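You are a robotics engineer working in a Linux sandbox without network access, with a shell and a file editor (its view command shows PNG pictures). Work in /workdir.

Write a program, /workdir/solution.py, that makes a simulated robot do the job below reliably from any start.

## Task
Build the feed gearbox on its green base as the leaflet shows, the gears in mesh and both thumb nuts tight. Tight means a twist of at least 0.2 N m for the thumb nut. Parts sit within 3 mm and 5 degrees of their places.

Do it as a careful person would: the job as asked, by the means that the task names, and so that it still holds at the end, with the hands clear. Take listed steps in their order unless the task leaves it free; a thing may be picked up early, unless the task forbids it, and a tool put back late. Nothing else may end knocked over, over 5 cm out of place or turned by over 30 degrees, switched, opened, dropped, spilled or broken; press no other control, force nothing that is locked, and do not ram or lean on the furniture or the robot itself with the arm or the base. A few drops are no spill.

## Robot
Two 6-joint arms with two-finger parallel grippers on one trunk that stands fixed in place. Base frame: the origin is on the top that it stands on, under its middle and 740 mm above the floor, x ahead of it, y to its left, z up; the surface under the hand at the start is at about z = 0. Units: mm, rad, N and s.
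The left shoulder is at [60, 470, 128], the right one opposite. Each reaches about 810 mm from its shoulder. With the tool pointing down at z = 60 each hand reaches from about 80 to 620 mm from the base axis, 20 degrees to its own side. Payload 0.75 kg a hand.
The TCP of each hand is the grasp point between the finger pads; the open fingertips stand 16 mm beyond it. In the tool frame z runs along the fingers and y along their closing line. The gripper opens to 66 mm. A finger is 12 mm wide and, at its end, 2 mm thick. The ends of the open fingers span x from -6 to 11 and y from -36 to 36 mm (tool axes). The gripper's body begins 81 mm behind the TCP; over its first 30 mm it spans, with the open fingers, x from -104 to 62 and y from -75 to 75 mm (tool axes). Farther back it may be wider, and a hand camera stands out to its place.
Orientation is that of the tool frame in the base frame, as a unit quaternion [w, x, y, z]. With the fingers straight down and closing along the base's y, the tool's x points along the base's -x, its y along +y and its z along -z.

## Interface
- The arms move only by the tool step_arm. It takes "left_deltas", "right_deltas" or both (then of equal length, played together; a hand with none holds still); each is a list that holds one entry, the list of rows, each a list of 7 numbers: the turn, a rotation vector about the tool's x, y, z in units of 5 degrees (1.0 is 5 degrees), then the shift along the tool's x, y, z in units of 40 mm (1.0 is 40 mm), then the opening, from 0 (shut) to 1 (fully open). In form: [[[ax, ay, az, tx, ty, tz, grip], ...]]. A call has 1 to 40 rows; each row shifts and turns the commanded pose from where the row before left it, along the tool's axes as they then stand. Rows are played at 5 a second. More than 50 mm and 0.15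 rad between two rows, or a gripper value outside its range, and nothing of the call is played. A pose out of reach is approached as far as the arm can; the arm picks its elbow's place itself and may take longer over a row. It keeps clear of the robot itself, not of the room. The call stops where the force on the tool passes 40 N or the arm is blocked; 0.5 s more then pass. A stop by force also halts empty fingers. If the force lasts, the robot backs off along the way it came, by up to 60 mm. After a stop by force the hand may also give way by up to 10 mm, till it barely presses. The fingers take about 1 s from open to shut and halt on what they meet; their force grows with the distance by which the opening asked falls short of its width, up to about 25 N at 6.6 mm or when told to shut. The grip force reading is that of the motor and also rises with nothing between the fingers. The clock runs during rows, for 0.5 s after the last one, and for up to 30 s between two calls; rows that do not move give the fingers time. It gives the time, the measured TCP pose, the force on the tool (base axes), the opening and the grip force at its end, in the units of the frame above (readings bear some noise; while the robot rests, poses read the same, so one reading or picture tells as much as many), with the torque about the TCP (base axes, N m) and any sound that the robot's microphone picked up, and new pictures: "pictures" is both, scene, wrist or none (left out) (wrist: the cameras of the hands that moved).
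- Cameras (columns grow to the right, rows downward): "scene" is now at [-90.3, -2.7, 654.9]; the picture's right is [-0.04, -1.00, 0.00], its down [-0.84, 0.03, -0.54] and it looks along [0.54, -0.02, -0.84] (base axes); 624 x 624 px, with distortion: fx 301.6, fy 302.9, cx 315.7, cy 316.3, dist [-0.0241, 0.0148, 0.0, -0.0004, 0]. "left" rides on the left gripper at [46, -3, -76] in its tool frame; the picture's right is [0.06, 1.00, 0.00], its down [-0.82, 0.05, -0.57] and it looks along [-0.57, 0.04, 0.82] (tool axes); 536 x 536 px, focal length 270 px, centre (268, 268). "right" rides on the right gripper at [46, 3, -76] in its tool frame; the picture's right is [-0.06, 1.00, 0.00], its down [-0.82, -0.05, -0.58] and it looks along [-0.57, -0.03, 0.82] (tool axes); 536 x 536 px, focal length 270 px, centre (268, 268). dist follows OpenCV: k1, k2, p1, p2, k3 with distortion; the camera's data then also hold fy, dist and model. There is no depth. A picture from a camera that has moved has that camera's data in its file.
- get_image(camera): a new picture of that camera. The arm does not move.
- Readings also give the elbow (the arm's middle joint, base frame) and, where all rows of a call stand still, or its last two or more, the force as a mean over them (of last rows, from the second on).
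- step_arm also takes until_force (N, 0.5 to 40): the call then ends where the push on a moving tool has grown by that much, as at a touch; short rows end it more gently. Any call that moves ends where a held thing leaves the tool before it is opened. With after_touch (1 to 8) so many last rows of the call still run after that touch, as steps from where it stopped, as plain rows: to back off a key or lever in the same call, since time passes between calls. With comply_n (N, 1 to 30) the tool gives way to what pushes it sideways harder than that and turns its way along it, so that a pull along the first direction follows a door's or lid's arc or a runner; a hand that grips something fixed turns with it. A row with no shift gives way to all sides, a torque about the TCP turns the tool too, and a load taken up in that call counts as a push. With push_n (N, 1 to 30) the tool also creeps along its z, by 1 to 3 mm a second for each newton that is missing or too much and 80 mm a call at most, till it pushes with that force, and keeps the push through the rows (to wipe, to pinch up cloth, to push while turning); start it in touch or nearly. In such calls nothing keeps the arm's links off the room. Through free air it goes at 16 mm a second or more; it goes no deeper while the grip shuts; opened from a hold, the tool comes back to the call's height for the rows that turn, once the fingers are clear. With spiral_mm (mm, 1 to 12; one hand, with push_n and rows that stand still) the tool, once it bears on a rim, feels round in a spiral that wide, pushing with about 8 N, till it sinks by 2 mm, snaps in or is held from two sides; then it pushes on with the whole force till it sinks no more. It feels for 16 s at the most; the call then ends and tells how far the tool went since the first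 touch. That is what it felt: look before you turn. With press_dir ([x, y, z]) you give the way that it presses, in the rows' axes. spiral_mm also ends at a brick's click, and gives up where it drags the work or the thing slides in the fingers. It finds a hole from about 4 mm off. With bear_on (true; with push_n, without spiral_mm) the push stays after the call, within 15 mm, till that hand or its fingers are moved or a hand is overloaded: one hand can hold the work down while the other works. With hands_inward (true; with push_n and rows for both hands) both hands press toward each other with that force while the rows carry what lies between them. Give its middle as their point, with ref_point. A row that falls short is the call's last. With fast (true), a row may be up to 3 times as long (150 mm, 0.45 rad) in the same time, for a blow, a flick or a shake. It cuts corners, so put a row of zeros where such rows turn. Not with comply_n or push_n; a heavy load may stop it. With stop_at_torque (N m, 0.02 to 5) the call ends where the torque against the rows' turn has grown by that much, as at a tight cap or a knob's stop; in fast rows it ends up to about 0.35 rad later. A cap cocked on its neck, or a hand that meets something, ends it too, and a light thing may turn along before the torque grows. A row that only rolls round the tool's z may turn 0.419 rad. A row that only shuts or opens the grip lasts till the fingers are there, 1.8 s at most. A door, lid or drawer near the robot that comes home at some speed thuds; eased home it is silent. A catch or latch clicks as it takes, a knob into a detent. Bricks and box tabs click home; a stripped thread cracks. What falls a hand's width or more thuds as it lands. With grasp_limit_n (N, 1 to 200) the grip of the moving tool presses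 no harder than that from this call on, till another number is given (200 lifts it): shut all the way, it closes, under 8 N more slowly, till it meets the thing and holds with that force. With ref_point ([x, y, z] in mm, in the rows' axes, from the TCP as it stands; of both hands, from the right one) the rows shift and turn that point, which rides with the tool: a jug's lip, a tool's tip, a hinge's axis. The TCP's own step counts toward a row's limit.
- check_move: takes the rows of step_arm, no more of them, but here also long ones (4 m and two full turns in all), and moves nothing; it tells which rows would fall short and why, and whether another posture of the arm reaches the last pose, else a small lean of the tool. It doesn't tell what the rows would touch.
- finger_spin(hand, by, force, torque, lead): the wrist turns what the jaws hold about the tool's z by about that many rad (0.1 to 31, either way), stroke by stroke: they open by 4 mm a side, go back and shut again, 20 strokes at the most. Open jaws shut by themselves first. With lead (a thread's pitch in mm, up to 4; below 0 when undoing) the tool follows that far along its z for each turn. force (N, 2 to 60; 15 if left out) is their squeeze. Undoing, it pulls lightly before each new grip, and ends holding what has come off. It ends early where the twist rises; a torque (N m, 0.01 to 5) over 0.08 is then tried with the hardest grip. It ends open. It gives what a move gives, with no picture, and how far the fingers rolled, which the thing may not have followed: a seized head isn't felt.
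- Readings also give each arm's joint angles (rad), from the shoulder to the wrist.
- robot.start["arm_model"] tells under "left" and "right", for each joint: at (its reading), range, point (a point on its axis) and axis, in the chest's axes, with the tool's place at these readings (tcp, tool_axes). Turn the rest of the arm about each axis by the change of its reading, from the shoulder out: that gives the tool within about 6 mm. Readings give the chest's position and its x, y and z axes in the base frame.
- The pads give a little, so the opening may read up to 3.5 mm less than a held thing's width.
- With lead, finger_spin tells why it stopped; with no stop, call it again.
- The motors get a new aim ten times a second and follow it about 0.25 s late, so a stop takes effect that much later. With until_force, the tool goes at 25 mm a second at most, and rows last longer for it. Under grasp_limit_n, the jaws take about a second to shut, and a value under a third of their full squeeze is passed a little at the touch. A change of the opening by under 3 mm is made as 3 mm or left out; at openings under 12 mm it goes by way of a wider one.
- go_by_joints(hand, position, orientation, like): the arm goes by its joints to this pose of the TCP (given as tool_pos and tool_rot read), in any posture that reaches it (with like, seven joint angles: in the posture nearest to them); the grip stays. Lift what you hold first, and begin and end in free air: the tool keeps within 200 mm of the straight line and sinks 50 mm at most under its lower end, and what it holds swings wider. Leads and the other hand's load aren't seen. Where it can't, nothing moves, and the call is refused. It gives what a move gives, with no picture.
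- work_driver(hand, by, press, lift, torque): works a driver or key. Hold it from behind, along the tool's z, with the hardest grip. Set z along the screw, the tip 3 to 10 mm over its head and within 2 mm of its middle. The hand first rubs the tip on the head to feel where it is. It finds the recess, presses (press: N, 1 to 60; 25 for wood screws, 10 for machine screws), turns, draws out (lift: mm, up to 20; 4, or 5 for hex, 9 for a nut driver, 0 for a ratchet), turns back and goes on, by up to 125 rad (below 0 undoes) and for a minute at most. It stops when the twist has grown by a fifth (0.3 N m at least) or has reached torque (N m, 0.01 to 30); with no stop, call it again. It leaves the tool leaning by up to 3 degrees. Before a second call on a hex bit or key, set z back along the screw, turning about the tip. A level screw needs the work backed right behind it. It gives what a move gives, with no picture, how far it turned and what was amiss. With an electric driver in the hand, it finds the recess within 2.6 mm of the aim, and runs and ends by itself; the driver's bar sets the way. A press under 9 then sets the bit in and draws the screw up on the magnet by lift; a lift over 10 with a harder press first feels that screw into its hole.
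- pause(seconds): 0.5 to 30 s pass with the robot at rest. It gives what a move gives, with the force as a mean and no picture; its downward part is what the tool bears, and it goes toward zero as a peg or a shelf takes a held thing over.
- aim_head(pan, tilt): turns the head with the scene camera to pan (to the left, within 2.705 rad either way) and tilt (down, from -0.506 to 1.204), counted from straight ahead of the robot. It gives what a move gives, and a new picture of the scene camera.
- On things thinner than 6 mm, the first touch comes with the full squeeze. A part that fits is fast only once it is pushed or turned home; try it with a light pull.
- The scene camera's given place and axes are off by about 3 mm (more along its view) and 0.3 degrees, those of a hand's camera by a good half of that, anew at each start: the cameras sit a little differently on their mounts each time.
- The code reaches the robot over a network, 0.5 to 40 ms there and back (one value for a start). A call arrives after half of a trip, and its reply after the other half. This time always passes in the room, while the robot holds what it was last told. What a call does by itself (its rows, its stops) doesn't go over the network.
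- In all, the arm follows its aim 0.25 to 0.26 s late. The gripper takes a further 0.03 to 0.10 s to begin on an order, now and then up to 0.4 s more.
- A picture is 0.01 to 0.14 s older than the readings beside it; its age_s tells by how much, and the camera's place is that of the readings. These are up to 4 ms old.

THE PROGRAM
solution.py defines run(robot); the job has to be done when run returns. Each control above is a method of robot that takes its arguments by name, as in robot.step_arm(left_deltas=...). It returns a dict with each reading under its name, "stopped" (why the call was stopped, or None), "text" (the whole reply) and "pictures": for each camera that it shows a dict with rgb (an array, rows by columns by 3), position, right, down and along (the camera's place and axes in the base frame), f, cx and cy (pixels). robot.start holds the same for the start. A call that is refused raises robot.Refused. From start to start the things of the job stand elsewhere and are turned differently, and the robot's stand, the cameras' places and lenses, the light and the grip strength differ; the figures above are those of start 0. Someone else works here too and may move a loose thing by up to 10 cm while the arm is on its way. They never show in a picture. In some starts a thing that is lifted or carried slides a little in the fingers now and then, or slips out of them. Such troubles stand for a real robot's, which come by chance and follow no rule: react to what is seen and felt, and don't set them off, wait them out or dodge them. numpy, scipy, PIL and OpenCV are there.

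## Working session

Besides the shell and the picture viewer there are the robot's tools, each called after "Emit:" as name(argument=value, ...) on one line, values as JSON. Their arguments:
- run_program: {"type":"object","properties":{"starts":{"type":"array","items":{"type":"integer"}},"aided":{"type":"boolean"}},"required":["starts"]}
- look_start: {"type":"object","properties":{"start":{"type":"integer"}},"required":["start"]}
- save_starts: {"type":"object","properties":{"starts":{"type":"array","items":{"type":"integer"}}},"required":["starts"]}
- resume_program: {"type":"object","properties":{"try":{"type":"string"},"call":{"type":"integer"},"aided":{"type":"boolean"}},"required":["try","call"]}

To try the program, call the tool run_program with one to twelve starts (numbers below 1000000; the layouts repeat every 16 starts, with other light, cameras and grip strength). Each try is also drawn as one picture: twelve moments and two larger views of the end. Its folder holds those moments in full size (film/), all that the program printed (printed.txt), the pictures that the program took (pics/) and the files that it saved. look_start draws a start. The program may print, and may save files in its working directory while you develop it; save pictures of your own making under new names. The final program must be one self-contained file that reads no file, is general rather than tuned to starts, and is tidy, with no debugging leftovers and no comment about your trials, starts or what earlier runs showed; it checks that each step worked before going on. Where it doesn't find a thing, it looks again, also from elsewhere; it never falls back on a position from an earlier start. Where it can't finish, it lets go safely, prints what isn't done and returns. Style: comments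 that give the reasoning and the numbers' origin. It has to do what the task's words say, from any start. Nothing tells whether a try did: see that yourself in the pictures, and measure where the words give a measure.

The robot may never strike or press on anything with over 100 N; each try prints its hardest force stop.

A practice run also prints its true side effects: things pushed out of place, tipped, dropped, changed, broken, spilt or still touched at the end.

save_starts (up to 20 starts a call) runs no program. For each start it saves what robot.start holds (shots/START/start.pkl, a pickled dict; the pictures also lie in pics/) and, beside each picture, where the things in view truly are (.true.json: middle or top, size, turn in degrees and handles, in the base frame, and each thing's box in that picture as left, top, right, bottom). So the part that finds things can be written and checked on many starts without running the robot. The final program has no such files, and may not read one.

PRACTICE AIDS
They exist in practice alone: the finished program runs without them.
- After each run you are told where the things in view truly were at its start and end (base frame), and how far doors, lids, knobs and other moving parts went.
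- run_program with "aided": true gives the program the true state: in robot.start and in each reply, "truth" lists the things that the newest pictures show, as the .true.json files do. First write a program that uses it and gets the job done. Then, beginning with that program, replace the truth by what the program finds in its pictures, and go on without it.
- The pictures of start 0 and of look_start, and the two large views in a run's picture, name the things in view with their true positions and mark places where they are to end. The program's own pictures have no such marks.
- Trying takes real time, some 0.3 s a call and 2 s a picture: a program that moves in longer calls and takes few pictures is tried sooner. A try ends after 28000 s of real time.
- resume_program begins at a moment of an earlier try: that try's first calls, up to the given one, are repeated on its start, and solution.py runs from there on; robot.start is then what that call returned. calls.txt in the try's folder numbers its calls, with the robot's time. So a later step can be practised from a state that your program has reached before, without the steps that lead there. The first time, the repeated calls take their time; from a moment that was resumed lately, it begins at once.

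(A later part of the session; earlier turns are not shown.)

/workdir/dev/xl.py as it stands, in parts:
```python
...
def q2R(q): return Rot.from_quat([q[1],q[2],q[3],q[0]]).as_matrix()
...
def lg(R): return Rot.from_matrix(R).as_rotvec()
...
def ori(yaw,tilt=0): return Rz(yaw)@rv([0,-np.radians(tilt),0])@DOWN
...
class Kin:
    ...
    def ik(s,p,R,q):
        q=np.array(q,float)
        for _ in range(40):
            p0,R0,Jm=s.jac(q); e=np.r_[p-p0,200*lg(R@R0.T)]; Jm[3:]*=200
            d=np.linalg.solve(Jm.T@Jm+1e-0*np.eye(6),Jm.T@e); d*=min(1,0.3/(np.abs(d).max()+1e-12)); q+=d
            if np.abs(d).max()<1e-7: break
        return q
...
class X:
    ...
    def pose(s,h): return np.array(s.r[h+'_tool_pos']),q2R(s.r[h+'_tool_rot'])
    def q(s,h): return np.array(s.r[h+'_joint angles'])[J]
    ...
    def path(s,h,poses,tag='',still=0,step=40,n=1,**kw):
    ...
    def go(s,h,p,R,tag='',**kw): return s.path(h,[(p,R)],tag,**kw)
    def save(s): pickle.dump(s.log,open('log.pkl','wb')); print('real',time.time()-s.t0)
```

```bash
cd /workdir; ls runs; cat > /tmp/e.py <<'E'
import sys,glob; sys.path.insert(0,'/workdir/dev')
from xl import *
for f in sorted(glob.glob('/workdir/runs/00[5-8]*/log.pkl')):
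    L=pickle.load(open(f,'rb'));h='right';K=Kin(L[0]['r']['arm_model'][h],np.array([0,0,128.]))
    D=[]
    for l in L:
        if l['h']!=h: continue
        r=l['r'];qj=np.array(r[h+'_joint angles'])[J]
        D.append((K.ik(*l['cmd'][h],qj),K.ik(np.array(r[h+'_tool_pos']),q2R(r[h+'_tool_rot']),qj),qj))
    D=np.array(D)*1e3; print(f,L[-1]['t'],'jointread-ik std',(D[:,2]-D[:,1]).std(0))
    for b in range(3):
        d=D[31*b:31*b+31]; lag=(d[:,0]-d[:,1])[1:]; mv=np.diff(d[:,1],axis=0)
        o=''
        for j in range(6):
            a=lag[mv[:,j]>3,j];c=lag[mv[:,j]<-3,j]
            o+=f' | {a.mean():5.1f}({a.std():.1f}) {c.mean():5.1f}({c.std():.1f})'
        print(o)
import matplotlib
E
python3 /tmp/e.py
```

```text
002_start0
003_start1
004_start1
005_start1
005_start10
005_start4
005_start7
/workdir/runs/005_start1/log.pkl 70.91143298149109 jointread-ik std [0.91 0.93 1.43 1.11 1.31 1.47]
 |   6.1(0.3)  -4.5(0.9) |  -2.1(3.8) -31.1(2.9) |  14.2(4.8)  11.8(8.3) |   8.3(2.0)   4.0(2.2) |  -7.2(3.2) -11.3(4.8) |   3.7(3.7)  -4.1(3.3)
 |   3.9(1.4)  -8.3(3.2) |   7.3(1.6) -12.5(2.7) |   7.6(2.0)  -6.1(1.9) |   9.3(2.2)   3.0(2.9) |   1.3(2.0)  -2.8(3.9) |  -2.5(3.8)  -9.3(4.7)
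 |   1.0(3.7)  -5.6(5.1) |  10.7(3.3)   1.4(4.6) |   1.0(1.9) -13.5(3.1) |  -3.0(3.0)  -7.1(2.5) |   9.6(3.0)   5.5(2.1) |  -2.5(6.6)  -5.6(6.2)
/workdir/runs/005_start10/log.pkl 69.11613416671753 jointread-ik std [0.72 1.05 1.37 1.03 1.32 1.23]
 |   2.7(1.7)  -5.3(1.3) |  -4.1(3.1) -27.0(12.2) |   5.4(6.7)   0.1(7.9) |  16.5(2.1)  12.9(3.6) |  -3.0(5.1)  -4.1(2.8) |   2.8(3.2)  -7.9(2.6)
 |   2.7(1.7)  -7.7(1.1) |   4.3(1.5) -15.2(1.9) |   4.4(2.0) -12.9(1.1) |  17.8(2.6)  13.9(2.2) |   3.7(2.6)   1.1(2.6) |  -4.7(2.3) -15.3(2.7)
 |  -0.3(2.8)  -7.0(3.4) |  10.1(1.8)   0.6(2.2) |   0.3(1.4) -17.0(1.4) |   7.3(2.0)   4.9(2.7) |  11.4(2.0)   8.2(2.0) |  -5.8(4.0) -14.0(3.4)
/workdir/runs/005_start4/log.pkl 70.6544246673584 jointread-ik std [0.98 1.   1.45 1.12 1.26 1.29]
 |   2.9(1.4)  -5.0(1.5) |   3.7(4.7) -19.2(10.8) |   7.7(6.7)   1.4(4.0) |   8.4(3.2)   6.0(2.0) |  -3.0(2.4)  -1.6(3.9) |   3.2(3.3)  -9.2(2.5)
 |   1.7(1.1)  -5.8(1.9) |  12.4(2.2)  -5.6(1.8) |   3.3(2.5) -15.0(2.9) |   7.4(2.9)   2.5(2.3) |   7.0(3.4)   4.0(2.5) |  -5.0(4.5) -10.9(5.6)
 |   1.9(2.2)  -2.8(1.8) |  16.8(2.9)   7.1(2.7) |  -3.9(1.9) -22.0(1.4) |  -6.4(2.0)  -9.7(1.2) |  15.8(1.8)  11.4(1.7) |   0.1(3.7)  -7.3(3.6)
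/workdir/runs/005_start7/log.pkl 70.40902137756348 jointread-ik std [0.95 1.03 1.46 1.03 1.34 1.28]
 |   3.7(1.8)  -6.6(1.6) |  -8.1(7.0) -30.6(5.1) |   9.2(6.6)   3.7(5.7) |  18.6(2.0)  14.2(3.4) |  -6.9(4.6)  -4.2(4.3) |   3.1(2.5)  -8.2(2.5)
 |   3.1(2.1)  -8.7(2.4) |   4.1(1.7) -13.6(2.3) |   4.3(2.0)  -9.4(5.1) |  19.9(2.6)  15.7(2.4) |   1.4(3.3)  -1.9(4.7) |  -7.3(3.4) -18.4(4.5)
 |  -1.3(4.1)  -7.8(3.4) |  10.6(2.8)   3.8(2.4) |   1.2(3.0) -14.5(2.3) |   9.3(2.3)   4.9(2.6) |   8.3(2.1)   5.6(2.6) |  -7.1(3.7) -13.6(4.0)Traceback (most recent call last):
  File "/tmp/e.py", line 18, in <module>
    import matplotlib
ModuleNotFoundError: No module named 'matplotlib'
```

```bash
cd /workdir; cat > /tmp/e.py <<'E'
import sys,glob,cv2; sys.path.insert(0,'/workdir/dev')
from xl import *
f='/workdir/runs/005_start1/log.pkl'
L=pickle.load(open(f,'rb'));h='right';K=Kin(L[0]['r']['arm_model'][h],np.array([0,0,128.]))
D=[]
for l in L:
    if l['h']!=h: continue
    r=l['r'];qj=np.array(r[h+'_joint angles'])[J]
    D.append((K.ik(*l['cmd'][h],qj),K.ik(np.array(r[h+'_tool_pos']),q2R(r[h+'_tool_rot']),qj),qj))
D=np.array(D)*1e3
im=np.full((3*300,6*260,3),255,np.uint8)
for b in range(3):
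    d=D[31*b:31*b+31]; lag=(d[:,0]-d[:,1])[1:]; mv=np.diff(d[:,1],axis=0)
    for j in range(6):
        o=np.array([130+260*j,150+300*b]); cv2.line(im,(o[0]-120,o[1]),(o[0]+120,o[1]),(0,0,0));cv2.line(im,(o[0],o[1]-140),(o[0],o[1]+140),(0,0,0))
        for t in (-30,-20,-10,10,20,30): cv2.line(im,(o[0]-5,o[1]-4*t),(o[0]+5,o[1]-4*t),(0,0,0))
        for k in range(30): cv2.circle(im,(int(o[0]+3*mv[k,j]),int(o[1]-4*lag[k,j])),3,[(0,0,255),(0,160,0),(255,0,0)][k%3],-1)
cv2.imwrite('/tmp/m.png',im)
E
python3 /tmp/e.py
```

```text
(no output)
```

View /tmp/m.png

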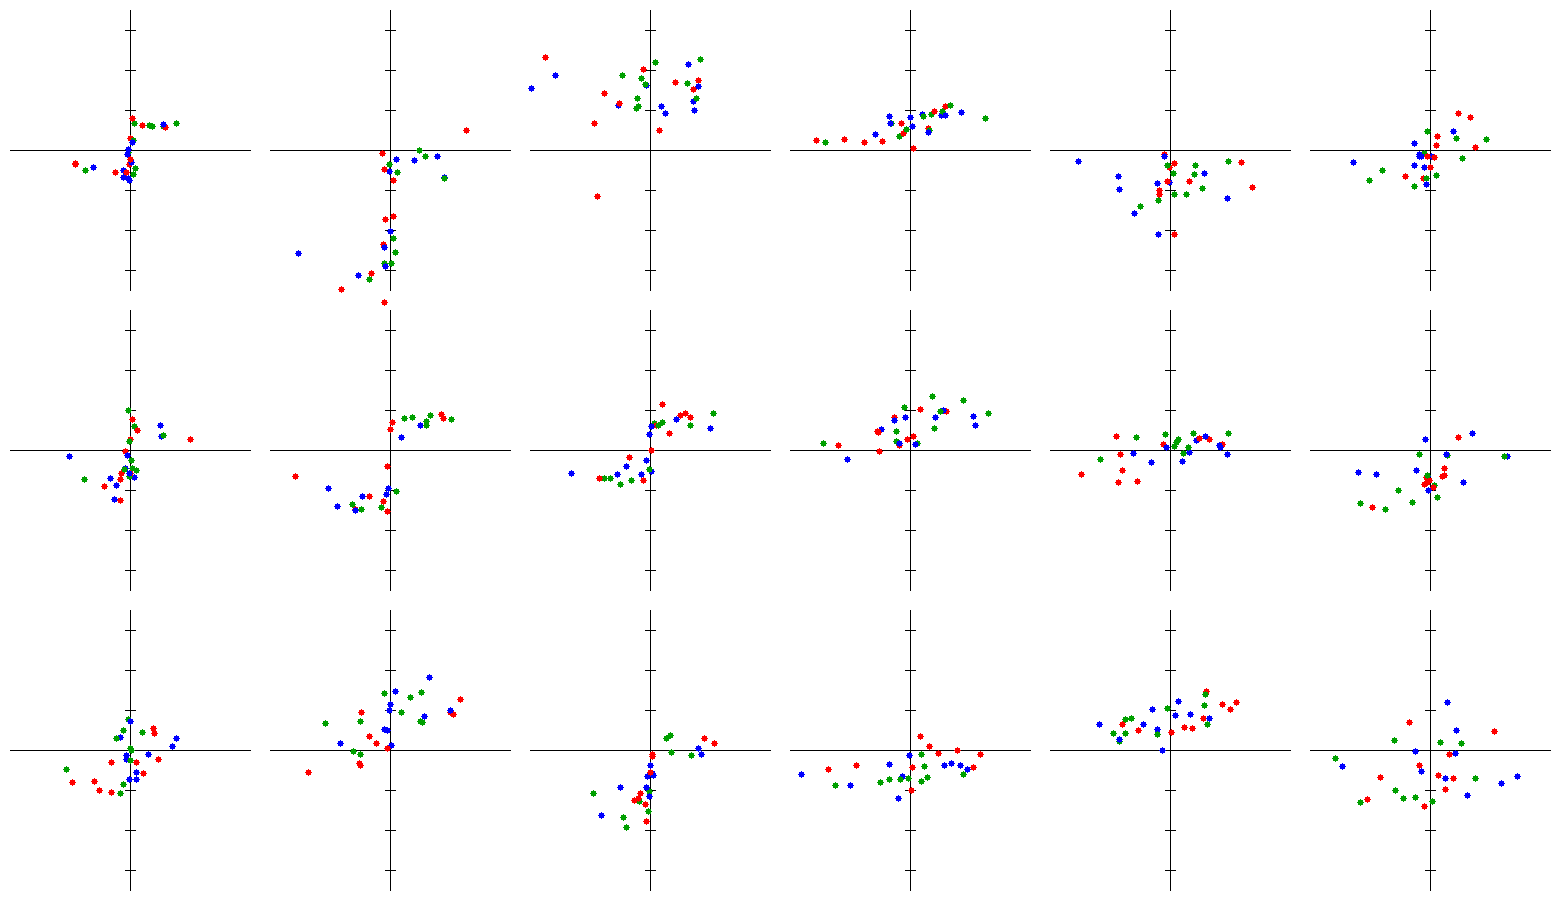

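```bash
cd /workdir; cat > solution.py <<'E'
import sys; sys.path.insert(0,'/workdir/dev')
from xl import *
def run(robot):
    x=X(robot); rng=np.random.default_rng(1)
    x.go('left',[250,330,220],ori(-30))
    h='right';K=x.kin[h]
    R=ori(90); P=np.array([200,-30,110.])
    x.go(h,P,R,still=2,tag='big')
    def show(t): 
        p,Rm=x.pose(h); print(t,p-P,np.degrees(lg(Rm@R.T)),(K.ik(p,Rm,x.q(h))-K.ik(*x.cmd[h],x.q(h)))*1e3,x.r[h+'_wrist_force'])
    for k in range(5):
        x.go(h,P+[10,0,25],R); x.go(h,P,R,step=8); show('rep')
    for k in range(14):
        x.go(h,P+[-.3*(k+1),0,0],R); show('x%.1f'%(-.3*(k+1)))
    x.go(h,P+[0,-10,25],R); x.go(h,P,R,step=8); show('rep')
    for k in range(14):
        x.go(h,P+[0,.3*(k+1),0],R); show('y%.1f'%(.3*(k+1)))
    x.go(h,P+[0,0,25],R)
    for k in range(16):
        x.go(h,P+[0,0,25-2*(k+1)],R); show('z%.1f'%(25-2*(k+1)))
    for k in range(3):
        x.r=robot.pause(seconds=2); show('pause')
    x.save()
E
```

```text
(no output)
```

Emit:
run_program(starts=[1])

```text
start 1: the program ran to its end; ended at 59 s after 62 calls; force stops 0; side effects: none; picture: runs/006_start1/film.png
truly, at the start (base frame, mm): gear shaft middle [120.0, 312.0, 38.0], turned -63.0 degrees; flanged bush middle [64.0, 282.0, 30.0], turned -63.0 degrees; gear shaft middle [146.0, 262.0, 38.0], turned -63.0 degrees; flanged bush middle [89.0, 232.0, 30.0], turned -63.0 degrees; gear shaft middle [172.0, 212.0, 38.0], turned -63.0 degrees; flanged bush middle [115.0, 183.0, 30.0], turned -63.0 degrees; small pinion middle [315.0, -76.0, 13.0], turned 118.0 degrees; double gear middle [87.0, -241.0, 13.0], turned 165.0 degrees; spacer collar middle [201.0, -403.0, 7.0], turned -177.0 degrees; output gear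 middle [384.0, -289.0, 6.0], turned 33.0 degrees; bearing plate middle [359.0, 88.0, 25.0], turned -113.0 degrees; thumb nut middle [280.0, -209.0, 19.0], turned 171.0 degrees; thumb nut middle [246.0, -318.0, 19.0], turned -70.0 degrees; plate rest middle [359.0, 88.0, 10.0], turned -113.0 degrees; gear board middle [271.0, -253.0, 5.0], turned -92.0 degrees; gearbox base middle [230.0, 0.0, 35.0], turned -90.0 degrees
truly, at the end (base frame, mm): gear shaft middle [120.0, 312.0, 38.0], turned -63.0 degrees; flanged bush middle [64.0, 282.0, 30.0], turned -63.0 degrees; gear shaft middle [146.0, 262.0, 38.0], turned -63.0 degrees; flanged bush middle [89.0, 232.0, 30.0], turned -63.0 degrees; gear shaft middle [172.0, 212.0, 38.0], turned -63.0 degrees; flanged bush middle [115.0, 183.0, 30.0], turned -63.0 degrees; small pinion middle [315.0, -76.0, 13.0], turned 118.0 degrees; double gear middle [87.0, -241.0, 13.0], turned 165.0 degrees; spacer collar middle [201.0, -403.0, 7.0], turned -177.0 degrees; output gear middle [384.0, -289.0, 6.0], turned 33.0 degrees; bearing plate middle [359.0, 88.0, 25.0], turned -113.0 degrees; thumb nut middle [280.0, -209.0, 19.0], turned 171.0 degrees; thumb nut middle [246.0, -318.0, 19.0], turned -70.0 degrees; gearbox base middle [230.0, 0.0, 35.0], turned -90.0 degrees; plate rest middle [359.0, 88.0, 10.0], turned -113.0 degrees; gear board middle [271.0, -253.0, 5.0], turned -92.0 degrees
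 [-0.24 -0.41  0.  ] [-0.51 -5.82  5.5  -8.25  2.23  1.42] [-2.6, -6.5, -0.8]
y3.0 [1.2 0.6 1.7] [-0.24 -0.41  0.  ] [-0.57 -6.63  4.75 -8.25  3.81  1.34] [-3.0, -7.8, -1.6]
y3.3 [1.5 0.9 1.6] [-0.24 -0.41  0.  ] [-1.19 -6.25  4.48 -8.25  3.68  0.72] [-2.0, -7.4, -1.4]
y3.6 [1.5 1.  1.7] [-0.24 -0.41  0.  ] [-1.32 -6.98  5.3  -8.24  3.59  0.59] [-1.0, -7.6, -1.7]
y3.9 [1.6 1.5 2.3] [-0.24 -0.41  0.  ] [-1.39 -6.71  2.83 -8.24  5.8   0.49] [-1.4, -6.9, -2.3]
y4.2 [1.6 1.6 1.8] [-0.24 -0.41  0.  ] [-1.52 -6.96  4.94 -8.24  3.93  0.37] [-1.8, -6.8, -1.2]
z23.0 [ 0.8 -1.8 16.1] [-1.46  0.    0.  ] [ 0.5  16.24 -1.91 -7.81  9.93  1.87] [1.1, 1.8, -2.3]
z21.0 [ 1.  -0.1 16.2] [-1.13 -0.16  0.  ] [ 1.62 16.43 -9.41 -8.79 11.02  3.17] [0.8, 5.5, -0.5]
z19.0 [ 1.5  1.2 15.9] [-0.65 -0.32  0.  ] [  1.5   13.94 -11.35  -8.95   6.5    3.13] [2.3, 6.4, 0.9]
z17.0 [ 1.2  0.9 14.2] [-0.57 -0.24  0.  ] [ 1.15 11.8  -9.02 -7.16  5.38  2.51] [2.9, 6.4, 1.4]
z15.0 [ 1.5  1.6 14.4] [-0.57 -0.41  0.  ] [  2.15  12.34 -17.36  -9.89  12.33   4.01] [2.1, 5.7, 1.3]
z13.0 [ 1.5  1.7 13.3] [-0.41 -0.41  0.  ] [  1.85  10.15 -16.98  -9.04  11.45   3.6 ] [1.6, 3.9, 1.3]
z11.0 [ 1.5  1.5 11.3] [-0.24 -0.41  0.  ] [  1.35   7.59 -12.96  -8.19   7.3    3.01] [2.5, 4.6, 2.2]
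z9.0 [ 1.4  1.9 10.1] [-0.08 -0.57  0.  ] [  2.61   5.74 -12.78 -10.09   5.42   4.71] [1.7, 3.0, 1.2]
z7.0 [1.4 1.3 8.6] [-0.24 -0.41  0.  ] [  1.43   5.79 -14.59  -8.2   10.72   3.16] [0.5, 2.3, 1.2]
z5.0 [1.5 2.2 8.2] [-0.   -0.49  0.  ] [  1.84   4.51 -18.05  -8.28  10.99   3.61] [0.8, 2.8, 1.0]
z3.0 [1.4 2.  6.1] [ 0.16 -0.49  0.  ] [  1.55   1.91 -13.61  -7.43   6.45   3.2 ] [1.0, 1.3, 1.0]
z1.0 [1.2 1.7 4.7] [ 0.16 -0.49  0.  ] [  1.76   0.18 -12.95  -7.44   7.51   3.45] [1.2, 2.4, 2.3]
z-1.0 [1.4 2.  3.6] [ 0.32 -0.65  0.  ] [  2.34  -1.84 -12.81  -9.35   5.86   4.52] [0.3, 2.3, 3.3]
z-3.0 [1.5 2.3 2.5] [ 0.32 -0.65  0.  ] [  2.33  -1.59 -16.31  -9.36   9.11   4.54] [0.1, 0.7, 2.2]
z-5.0 [1.5 2.1 1.3] [ 0.41 -0.57  0.  ] [  1.44  -3.64 -15.84  -7.53   9.75   3.24] [0.6, 0.1, 3.6]
z-7.0 [ 1.5  2.1 -1.3] [ 0.41 -0.57  0.  ] [  1.44  -3.25 -14.41  -7.55   7.94   3.3 ] [0.7, 1.4, 2.4]
pause [ 1.2  1.8 -2. ] [ 0.32 -0.65  0.  ] [  2.63  -3.3  -11.92  -9.39   6.44   4.97] [-0.1, 0.9, 2.1]
pause [ 1.2  1.5 -2.5] [ 0.24 -0.57  0.  ] [  2.03  -2.65 -11.25  -8.43   6.88   4.14] [0.2, 0.1, 2.4]
pause [ 1.5  1.1 -2.7] [ 0.16 -0.49  0.  ] [  0.75  -2.27 -11.19  -7.47   8.2    2.62] [-0.8, -0.2, 1.5]
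real 36.350847482681274
```

```bash
cd /workdir; head -36 runs/006_start1/printed.txt
```

```text
rep [3.5 0.8 5.6] [ 0.41 -0.57 -0.16] [ -3.54  -4.92 -11.35  -7.48   6.53   1.  ] [1.1, 0.5, 2.0]
rep [4.1 1.5 6.1] [ 0.41 -0.57 -0.16] [ -4.31  -2.41 -17.03  -7.46   9.69   0.21] [1.0, 1.0, 2.9]
rep [4.1 1.  4.4] [ 0.41 -0.57 -0.16] [ -4.64  -2.7  -10.76  -7.47   3.7   -0.08] [0.9, 1.5, 3.2]
rep [4.  0.8 4.2] [ 0.24 -0.57 -0.16] [ -4.2   -1.47 -12.04  -8.36   6.45   0.56] [0.5, 1.6, 1.8]
rep [4.6 0.4 4.8] [ 0.32 -0.49 -0.16] [ -6.47  -3.23 -11.31  -6.51   6.55  -2.14] [1.4, 1.7, 2.1]
x-0.3 [4.1 0.5 4.5] [ 0.32 -0.49 -0.16] [ -5.99  -2.89 -10.83  -6.52   5.73  -1.65] [0.9, 0.6, 2.3]
x-0.6 [3.5 1.1 4.4] [ 0.32 -0.49 -0.16] [ -4.97  -1.19 -13.18  -6.54   6.39  -0.64] [1.4, 1.0, 2.1]
x-0.9 [3.5 1.  4.2] [ 0.32 -0.49 -0.16] [ -5.66  -1.05 -12.71  -6.54   5.78  -1.32] [-0.2, 1.3, 1.3]
x-1.2 [3.4 0.9 4.1] [ 0.16 -0.49 -0.16] [ -5.77   0.74 -15.21  -7.42   9.19  -1.24] [1.3, 0.0, 1.0]
x-1.5 [3.3 0.9 3.9] [ 0.16 -0.49 -0.16] [ -6.18   1.1  -15.09  -7.43   8.72  -1.65] [0.9, 1.3, 1.7]
x-1.8 [2.8 0.9 3.6] [ 0.16 -0.49 -0.16] [ -5.77   1.12 -14.1   -7.43   7.71  -1.23] [1.8, 0.0, 2.6]
x-2.1 [2.3 1.  3.5] [ 0.16 -0.49 -0.16] [ -5.3    1.31 -14.06  -7.44   7.49  -0.75] [1.8, 1.2, 1.3]
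x-2.4 [2.1 1.  3.5] [ 0.16 -0.49 -0.16] [ -5.51   1.41 -14.21  -7.44   7.55  -0.95] [0.5, 1.2, 1.6]
x-2.7 [1.3 0.9 3.5] [ 0.16 -0.49 -0.16] [ -4.54   0.56 -12.87  -7.45   7.06   0.02] [1.0, 0.2, 0.9]
x-3.0 [1.2 0.9 3.4] [ 0.16 -0.49 -0.16] [ -4.96   0.84 -12.97  -7.45   6.89  -0.4 ] [1.1, 1.0, 1.4]
x-3.3 [0.8 1.1 3.2] [ 0.16 -0.49 -0.16] [ -4.62   1.54 -13.39  -7.46   6.62  -0.06] [0.7, 0.8, 0.5]
x-3.6 [0.8 1.2 3.1] [ 0.16 -0.49 -0.16] [ -5.18   2.24 -14.16  -7.46   6.68  -0.61] [0.6, 1.2, 2.3]
x-3.9 [0.2 0.8 2. ] [-0.   -0.49 -0.16] [ -4.46   3.35 -12.16  -8.34   6.28   0.33] [1.0, 3.1, 1.5]
x-4.2 [0.  0.7 1.8] [-0.   -0.49 -0.16] [ -4.73   3.29 -11.37  -8.34   5.56   0.06] [0.3, 1.8, 1.6]
rep [1.4 0.  4.9] [ 0.32 -0.65  0.  ] [ 1.04 -8.52 -3.29 -9.34  3.    3.21] [-0.3, -0.6, 1.9]
y0.3 [1.3 0.  4.4] [ 0.16 -0.49  0.  ] [ 0.25 -6.79 -4.32 -7.44  5.85  1.97] [-0.1, -1.5, 1.1]
y0.6 [1.5 0.1 2.9] [ 0.16 -0.49  0.  ] [-0.3  -6.02 -0.39 -7.44  1.15  1.46] [-0.5, -3.3, 0.1]
y0.9 [1.5 0.1 2.8] [ 0.16 -0.49  0.  ] [-0.49 -6.9   1.36 -7.44  0.28  1.26] [-1.3, -3.0, 0.3]
y1.2 [ 1.1 -0.3  1.8] [-0.24 -0.41  0.  ] [ 0.22 -3.91  0.04 -8.25  5.78  2.14] [-1.5, -6.9, -0.5]
y1.5 [ 1.1 -0.2  1.9] [-0.24 -0.41  0.  ] [ 0.09 -4.63  0.86 -8.25  5.69  2.01] [-1.2, -5.5, -0.9]
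y1.8 [1.2 0.2 1.3] [-0.24 -0.41  0.  ] [-0.05 -3.72  1.47 -8.25  4.17  1.88] [-2.4, -6.9, -0.9]
y2.1 [1.1 0.1 1.4] [-0.24 -0.41  0.  ] [-0.11 -5.19  3.47 -8.25  3.64  1.82] [-1.6, -6.9, -1.2]
y2.4 [1.2 0.2 1.1] [-0.24 -0.41  0.  ] [-0.44 -5.49  4.98 -8.25  2.43  1.49] [-2.0, -6.7, -0.7]
y2.7 [1.2 0.4 1.1] [-0.24 -0.41  0.  ] [-0.51 -5.82  5.5  -8.25  2.23  1.42] [-2.6, -6.5, -0.8]
y3.0 [1.2 0.6 1.7] [-0.24 -0.41  0.  ] [-0.57 -6.63  4.75 -8.25  3.81  1.34] [-3.0, -7.8, -1.6]
y3.3 [1.5 0.9 1.6] [-0.24 -0.41  0.  ] [-1.19 -6.25  4.48 -8.25  3.68  0.72] [-2.0, -7.4, -1.4]
y3.6 [1.5 1.  1.7] [-0.24 -0.41  0.  ] [-1.32 -6.98  5.3  -8.24  3.59  0.59] [-1.0, -7.6, -1.7]
y3.9 [1.6 1.5 2.3] [-0.24 -0.41  0.  ] [-1.39 -6.71  2.83 -8.24  5.8   0.49] [-1.4, -6.9, -2.3]
y4.2 [1.6 1.6 1.8] [-0.24 -0.41  0.  ] [-1.52 -6.96  4.94 -8.24  3.93  0.37] [-1.8, -6.8, -1.2]
z23.0 [ 0.8 -1.8 16.1] [-1.46  0.    0.  ] [ 0.5  16.24 -1.91 -7.81  9.93  1.87] [1.1, 1.8, -2.3]
z21.0 [ 1.  -0.1 16.2] [-1.13 -0.16  0.  ] [ 1.62 16.43 -9.41 -8.79 11.02  3.17] [0.8, 5.5, -0.5]
```

```bash
cd /workdir; cat > /tmp/f.py <<'E'
import sys; sys.path.insert(0,'/workdir/dev')
from ev import *
from scipy import ndimage as ni
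L=pickle.load(open('/workdir/runs/004_start1/log.pkl','rb'))
V=[l for l in L if l['tag']=='gap']; h='right'
ims=[]
for l in [V[i] for i in (0,2,4,6,8)]:
    r=l['r'];im=r['pictures'][h]['rgb']
    ims.append(np.clip((im/255.)**.45*255*1.3,0,255).astype(np.uint8)[120:,:,::-1])
    m=(cv2.GaussianBlur(im,(0,0),1).max(2)<55).astype(np.uint8)
    lab,n=ni.label(1-m); bg=(lab==lab[20,268]).astype(np.uint8)
    cs,_=cv2.findContours(bg,cv2.RETR_EXTERNAL,cv2.CHAIN_APPROX_NONE); c=max(cs,key=len)
    print(r[h+'_finger_gap'],cv2.approxPolyDP(c,2,True)[:,0].tolist())
cv2.imwrite('/tmp/m.png',np.vstack([np.hstack(ims[:3]),np.hstack(ims[3:]+[ims[0]*0])]))
E
python3 /tmp/f.py
```

```text
66.0 [[0, 0], [0, 265], [171, 214], [178, 235], [174, 256], [184, 270], [183, 282], [176, 282], [182, 286], [179, 292], [174, 292], [173, 298], [170, 294], [162, 302], [156, 302], [131, 371], [131, 382], [126, 389], [138, 387], [141, 397], [132, 407], [127, 408], [122, 404], [119, 406], [120, 410], [136, 423], [120, 414], [112, 435], [131, 448], [109, 437], [89, 483], [71, 497], [59, 497], [41, 535], [503, 535], [480, 489], [460, 483], [443, 462], [397, 349], [387, 350], [362, 362], [359, 359], [357, 346], [368, 338], [388, 330], [350, 230], [352, 205], [357, 203], [535, 241], [535, 90], [515, 90], [520, 80], [535, 67], [535, 0]]
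45.9 [[0, 0], [0, 273], [20, 273], [196, 212], [199, 214], [203, 232], [166, 370], [167, 377], [173, 383], [166, 381], [157, 402], [149, 441], [134, 478], [121, 493], [108, 496], [94, 535], [443, 535], [426, 490], [415, 487], [408, 480], [397, 460], [365, 361], [359, 359], [356, 350], [358, 338], [323, 229], [325, 207], [330, 205], [499, 249], [535, 245], [535, 89], [516, 88], [523, 78], [535, 79], [526, 76], [535, 66], [535, 0]]
27.0 [[0, 0], [0, 269], [68, 270], [220, 211], [225, 214], [228, 235], [191, 407], [193, 412], [186, 431], [183, 459], [177, 478], [165, 493], [155, 496], [146, 535], [387, 535], [376, 491], [365, 484], [356, 467], [346, 424], [340, 420], [340, 399], [331, 397], [338, 391], [331, 372], [328, 376], [326, 373], [325, 379], [319, 379], [322, 371], [331, 368], [331, 362], [312, 290], [298, 287], [290, 292], [287, 289], [296, 280], [309, 279], [299, 233], [299, 208], [306, 207], [446, 251], [535, 243], [535, 91], [516, 90], [523, 79], [535, 83], [535, 79], [526, 78], [535, 67], [535, 0]]
12.1 [[0, 0], [0, 278], [30, 267], [109, 267], [118, 258], [122, 259], [120, 255], [131, 245], [160, 244], [243, 210], [246, 239], [217, 421], [219, 427], [216, 445], [213, 448], [213, 462], [205, 484], [198, 493], [193, 494], [186, 535], [345, 535], [337, 491], [329, 483], [323, 462], [296, 316], [288, 294], [289, 283], [279, 209], [287, 209], [403, 252], [459, 246], [483, 247], [507, 259], [521, 273], [535, 294], [535, 91], [518, 90], [522, 80], [535, 81], [528, 77], [535, 68], [535, 0]]
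0.0 [[0, 0], [0, 415], [25, 384], [16, 355], [18, 334], [25, 310], [39, 288], [50, 277], [73, 265], [119, 264], [118, 258], [122, 261], [130, 259], [127, 254], [126, 259], [120, 255], [123, 251], [137, 243], [155, 244], [169, 251], [262, 208], [363, 253], [420, 248], [434, 252], [445, 260], [463, 284], [474, 313], [477, 330], [474, 369], [535, 453], [535, 94], [516, 92], [522, 82], [535, 83], [526, 81], [535, 71], [535, 0]]
```

View /tmp/m.png

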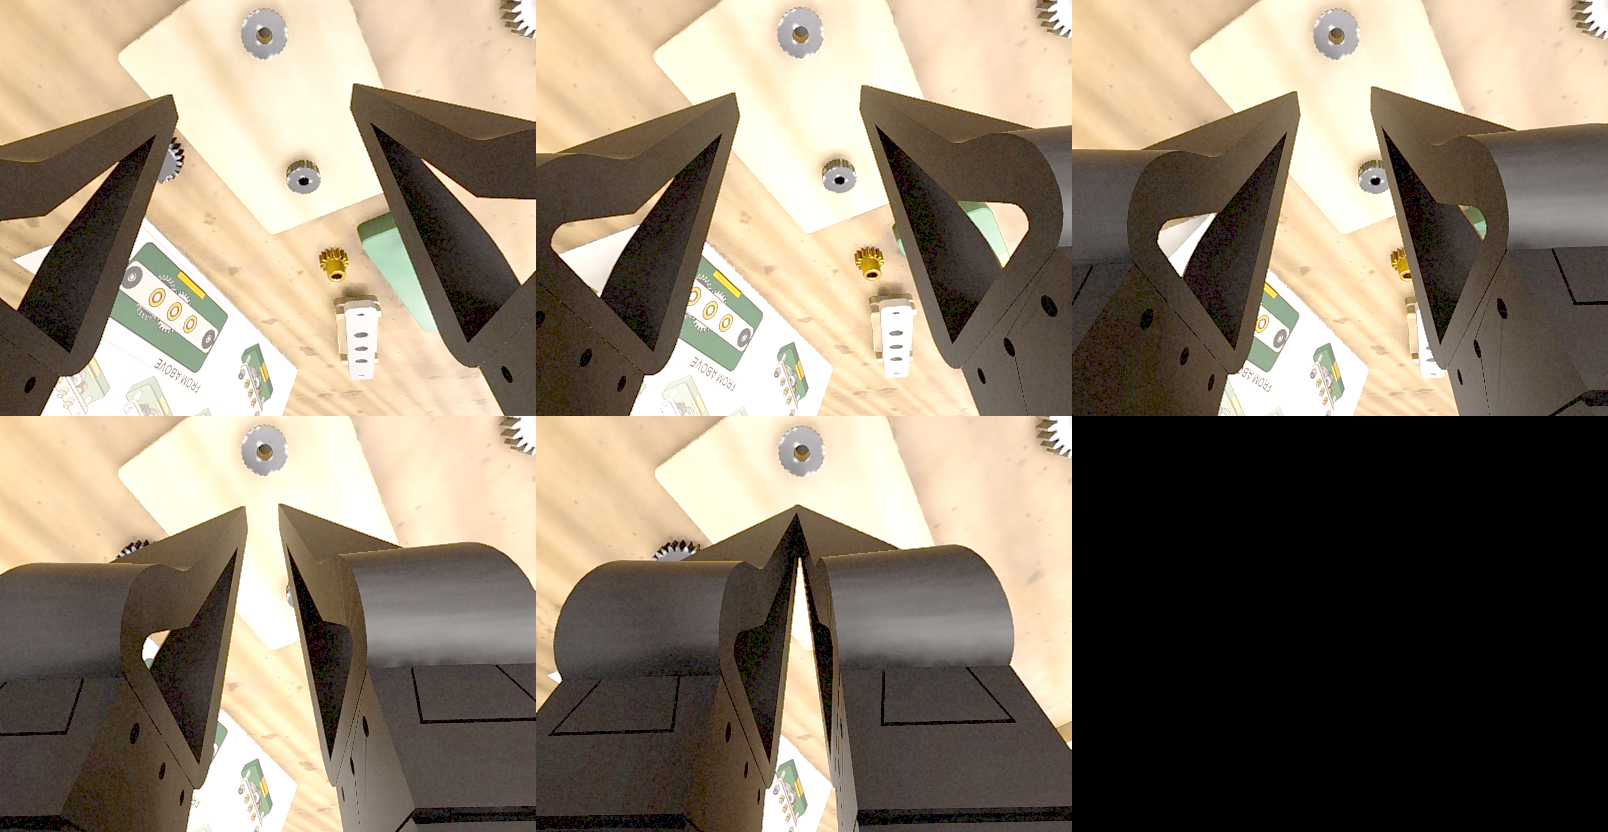

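```bash
cd /workdir; cat > solution.py <<'E'
import sys; sys.path.insert(0,'/workdir/dev')
from xl import *
def run(robot):
    x=X(robot)
    def look(h,t,yaw,tilt,d,zmin):
        R=ori(yaw,tilt); dirn=R@np.array([-.30,0,.954]); c=np.array(t,float)-d*dirn; p=c-R@[46,0,-76]
        print(t,p); p[2]=max(p[2],zmin)
        cur=x.cmd[h][0]
        x.path(h,[([cur[0],cur[1],max(cur[2],130)],x.cmd[h][1]),([p[0],p[1],130],R),(p,R)],tag='view',still=2,pictures='wrist')
    x.go('left',[250,330,220],ori(-30))
    h='right'
    for t,yaw in (([315,-76,13],50),([280,-209,19],50),([384,-289,6],30),([87,-241,13],85)):
        look(h,t,yaw,0,125,45)
        look(h,t,yaw,35,135,50)
    look(h,[201,-403,7],25,-10,135,50)
    look(h,[201,-403,7],90,0,125,50)
    x.path(h,[(x.cmd[h][0]+[0,0,120],x.cmd[h][1]),([250,-330,220],ori(30))])
    h='left'
    look(h,[115,183,30],-120,30,130,65)
    look(h,[115,183,30],-100,0,125,65)
    look(h,[172,212,50],-60,30,150,85)
    look(h,[172,212,50],-60,0,150,95)
    look(h,[359,88,25],-60,30,150,70)
    look(h,[230,92,45],-70,35,130,70)
    x.save()
E
```

```text
(no output)
```

Emit:
run_program(starts=[1])

```text
start 1: the program ran to its end; ended at 53 s after 18 calls; force stops 0; side effects: none; picture: runs/007_start1/film.png
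truly, at the start (base frame, mm): gear shaft middle [120.0, 312.0, 38.0], turned -63.0 degrees; flanged bush middle [64.0, 282.0, 30.0], turned -63.0 degrees; gear shaft middle [146.0, 262.0, 38.0], turned -63.0 degrees; flanged bush middle [89.0, 232.0, 30.0], turned -63.0 degrees; gear shaft middle [172.0, 212.0, 38.0], turned -63.0 degrees; flanged bush middle [115.0, 183.0, 30.0], turned -63.0 degrees; small pinion middle [315.0, -76.0, 13.0], turned 118.0 degrees; double gear middle [87.0, -241.0, 13.0], turned 165.0 degrees; spacer collar middle [201.0, -403.0, 7.0], turned -177.0 degrees; output gear middle [384.0, -289.0, 6.0], turned 33.0 degrees; bearing plate middle [359.0, 88.0, 25.0], turned -113.0 degrees; thumb nut middle [280.0, -209.0, 19.0], turned 171.0 degrees; thumb nut middle [246.0, -318.0, 19.0], turned -70.0 degrees; plate rest middle [359.0, 88.0, 10.0], turned -113.0 degrees; gear board middle [271.0, -253.0, 5.0], turned -92.0 degrees; gearbox base middle [230.0, 0.0, 35.0], turned -90.0 degrees
truly, at the end (base frame, mm): gear shaft middle [120.0, 312.0, 38.0], turned -63.0 degrees; flanged bush middle [64.0, 282.0, 30.0], turned -63.0 degrees; gear shaft middle [146.0, 262.0, 38.0], turned -63.0 degrees; flanged bush middle [89.0, 232.0, 30.0], turned -63.0 degrees; gear shaft middle [172.0, 212.0, 38.0], turned -63.0 degrees; flanged bush middle [115.0, 183.0, 30.0], turned -63.0 degrees; small pinion middle [315.0, -76.0, 13.0], turned 118.0 degrees; double gear middle [87.0, -241.0, 13.0], turned 165.0 degrees; spacer collar middle [201.0, -403.0, 7.0], turned -177.0 degrees; output gear middle [384.0, -289.0, 6.0], turned 33.0 degrees; bearing plate middle [359.0, 88.0, 25.0], turned -113.0 degrees; thumb nut middle [280.0, -209.0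, 19.0], turned 171.0 degrees; thumb nut middle [246.0, -318.0, 19.0], turned -70.0 degrees; gearbox base middle [230.0, 0.0, 35.0], turned -90.0 degrees; plate rest middle [359.0, 88.0, 10.0], turned -113.0 degrees; shaft board middle [118.0, 247.0, 10.0], turned -63.0 degrees
[315, -76, 13] [320.46 -69.49  56.25]
[315, -76, 13] [298.43 -95.74  59.4 ]
[280, -209, 19] [ 285.46 -202.49   62.25]
[280, -209, 19] [ 263.43 -228.74   65.4 ]
[384, -289, 6] [ 391.36 -284.75   49.25]
[384, -289, 6] [ 361.68 -301.89   52.4 ]
[87, -241, 13] [  87.74 -232.53   56.25]
[87, -241, 13] [  84.75 -266.68   59.4 ]
[201, -403, 7] [ 214.22 -396.84   58.03]
[201, -403, 7] [ 201.   -394.5    50.25]
[115, 183, 30] [123.97 198.54  75.09]
[115, 183, 30] [113.52 174.63  73.25]
[172, 212, 50] [155.66 240.31 108.61]
[172, 212, 50] [172.5  211.13 117.1 ]
[359, 88, 25] [342.66 116.31  83.61]
[230, 92, 45] [222.54 112.49  88.35]
real 39.66985535621643
```

```bash
cd /workdir; python3 -c "
import pickle,numpy as np,cv2
L=pickle.load(open('runs/007_start1/log.pkl','rb'))
V=[l for l in L if l['tag']=='view']
ims=[cv2.resize(np.clip((l['r']['pictures'][l['h']]['rgb'][::-1,::-1,::-1]/255.)**.7*280,0,255).astype(np.uint8)[250:450,168:368],None,fx=2,fy=2,interpolation=cv2.INTER_CUBIC) for l in V]
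cv2.imwrite('/tmp/m.png',np.vstack([np.hstack(ims[i:i+4]) for i in range(0,16,4)]))
"
```

```text
(no output)
```

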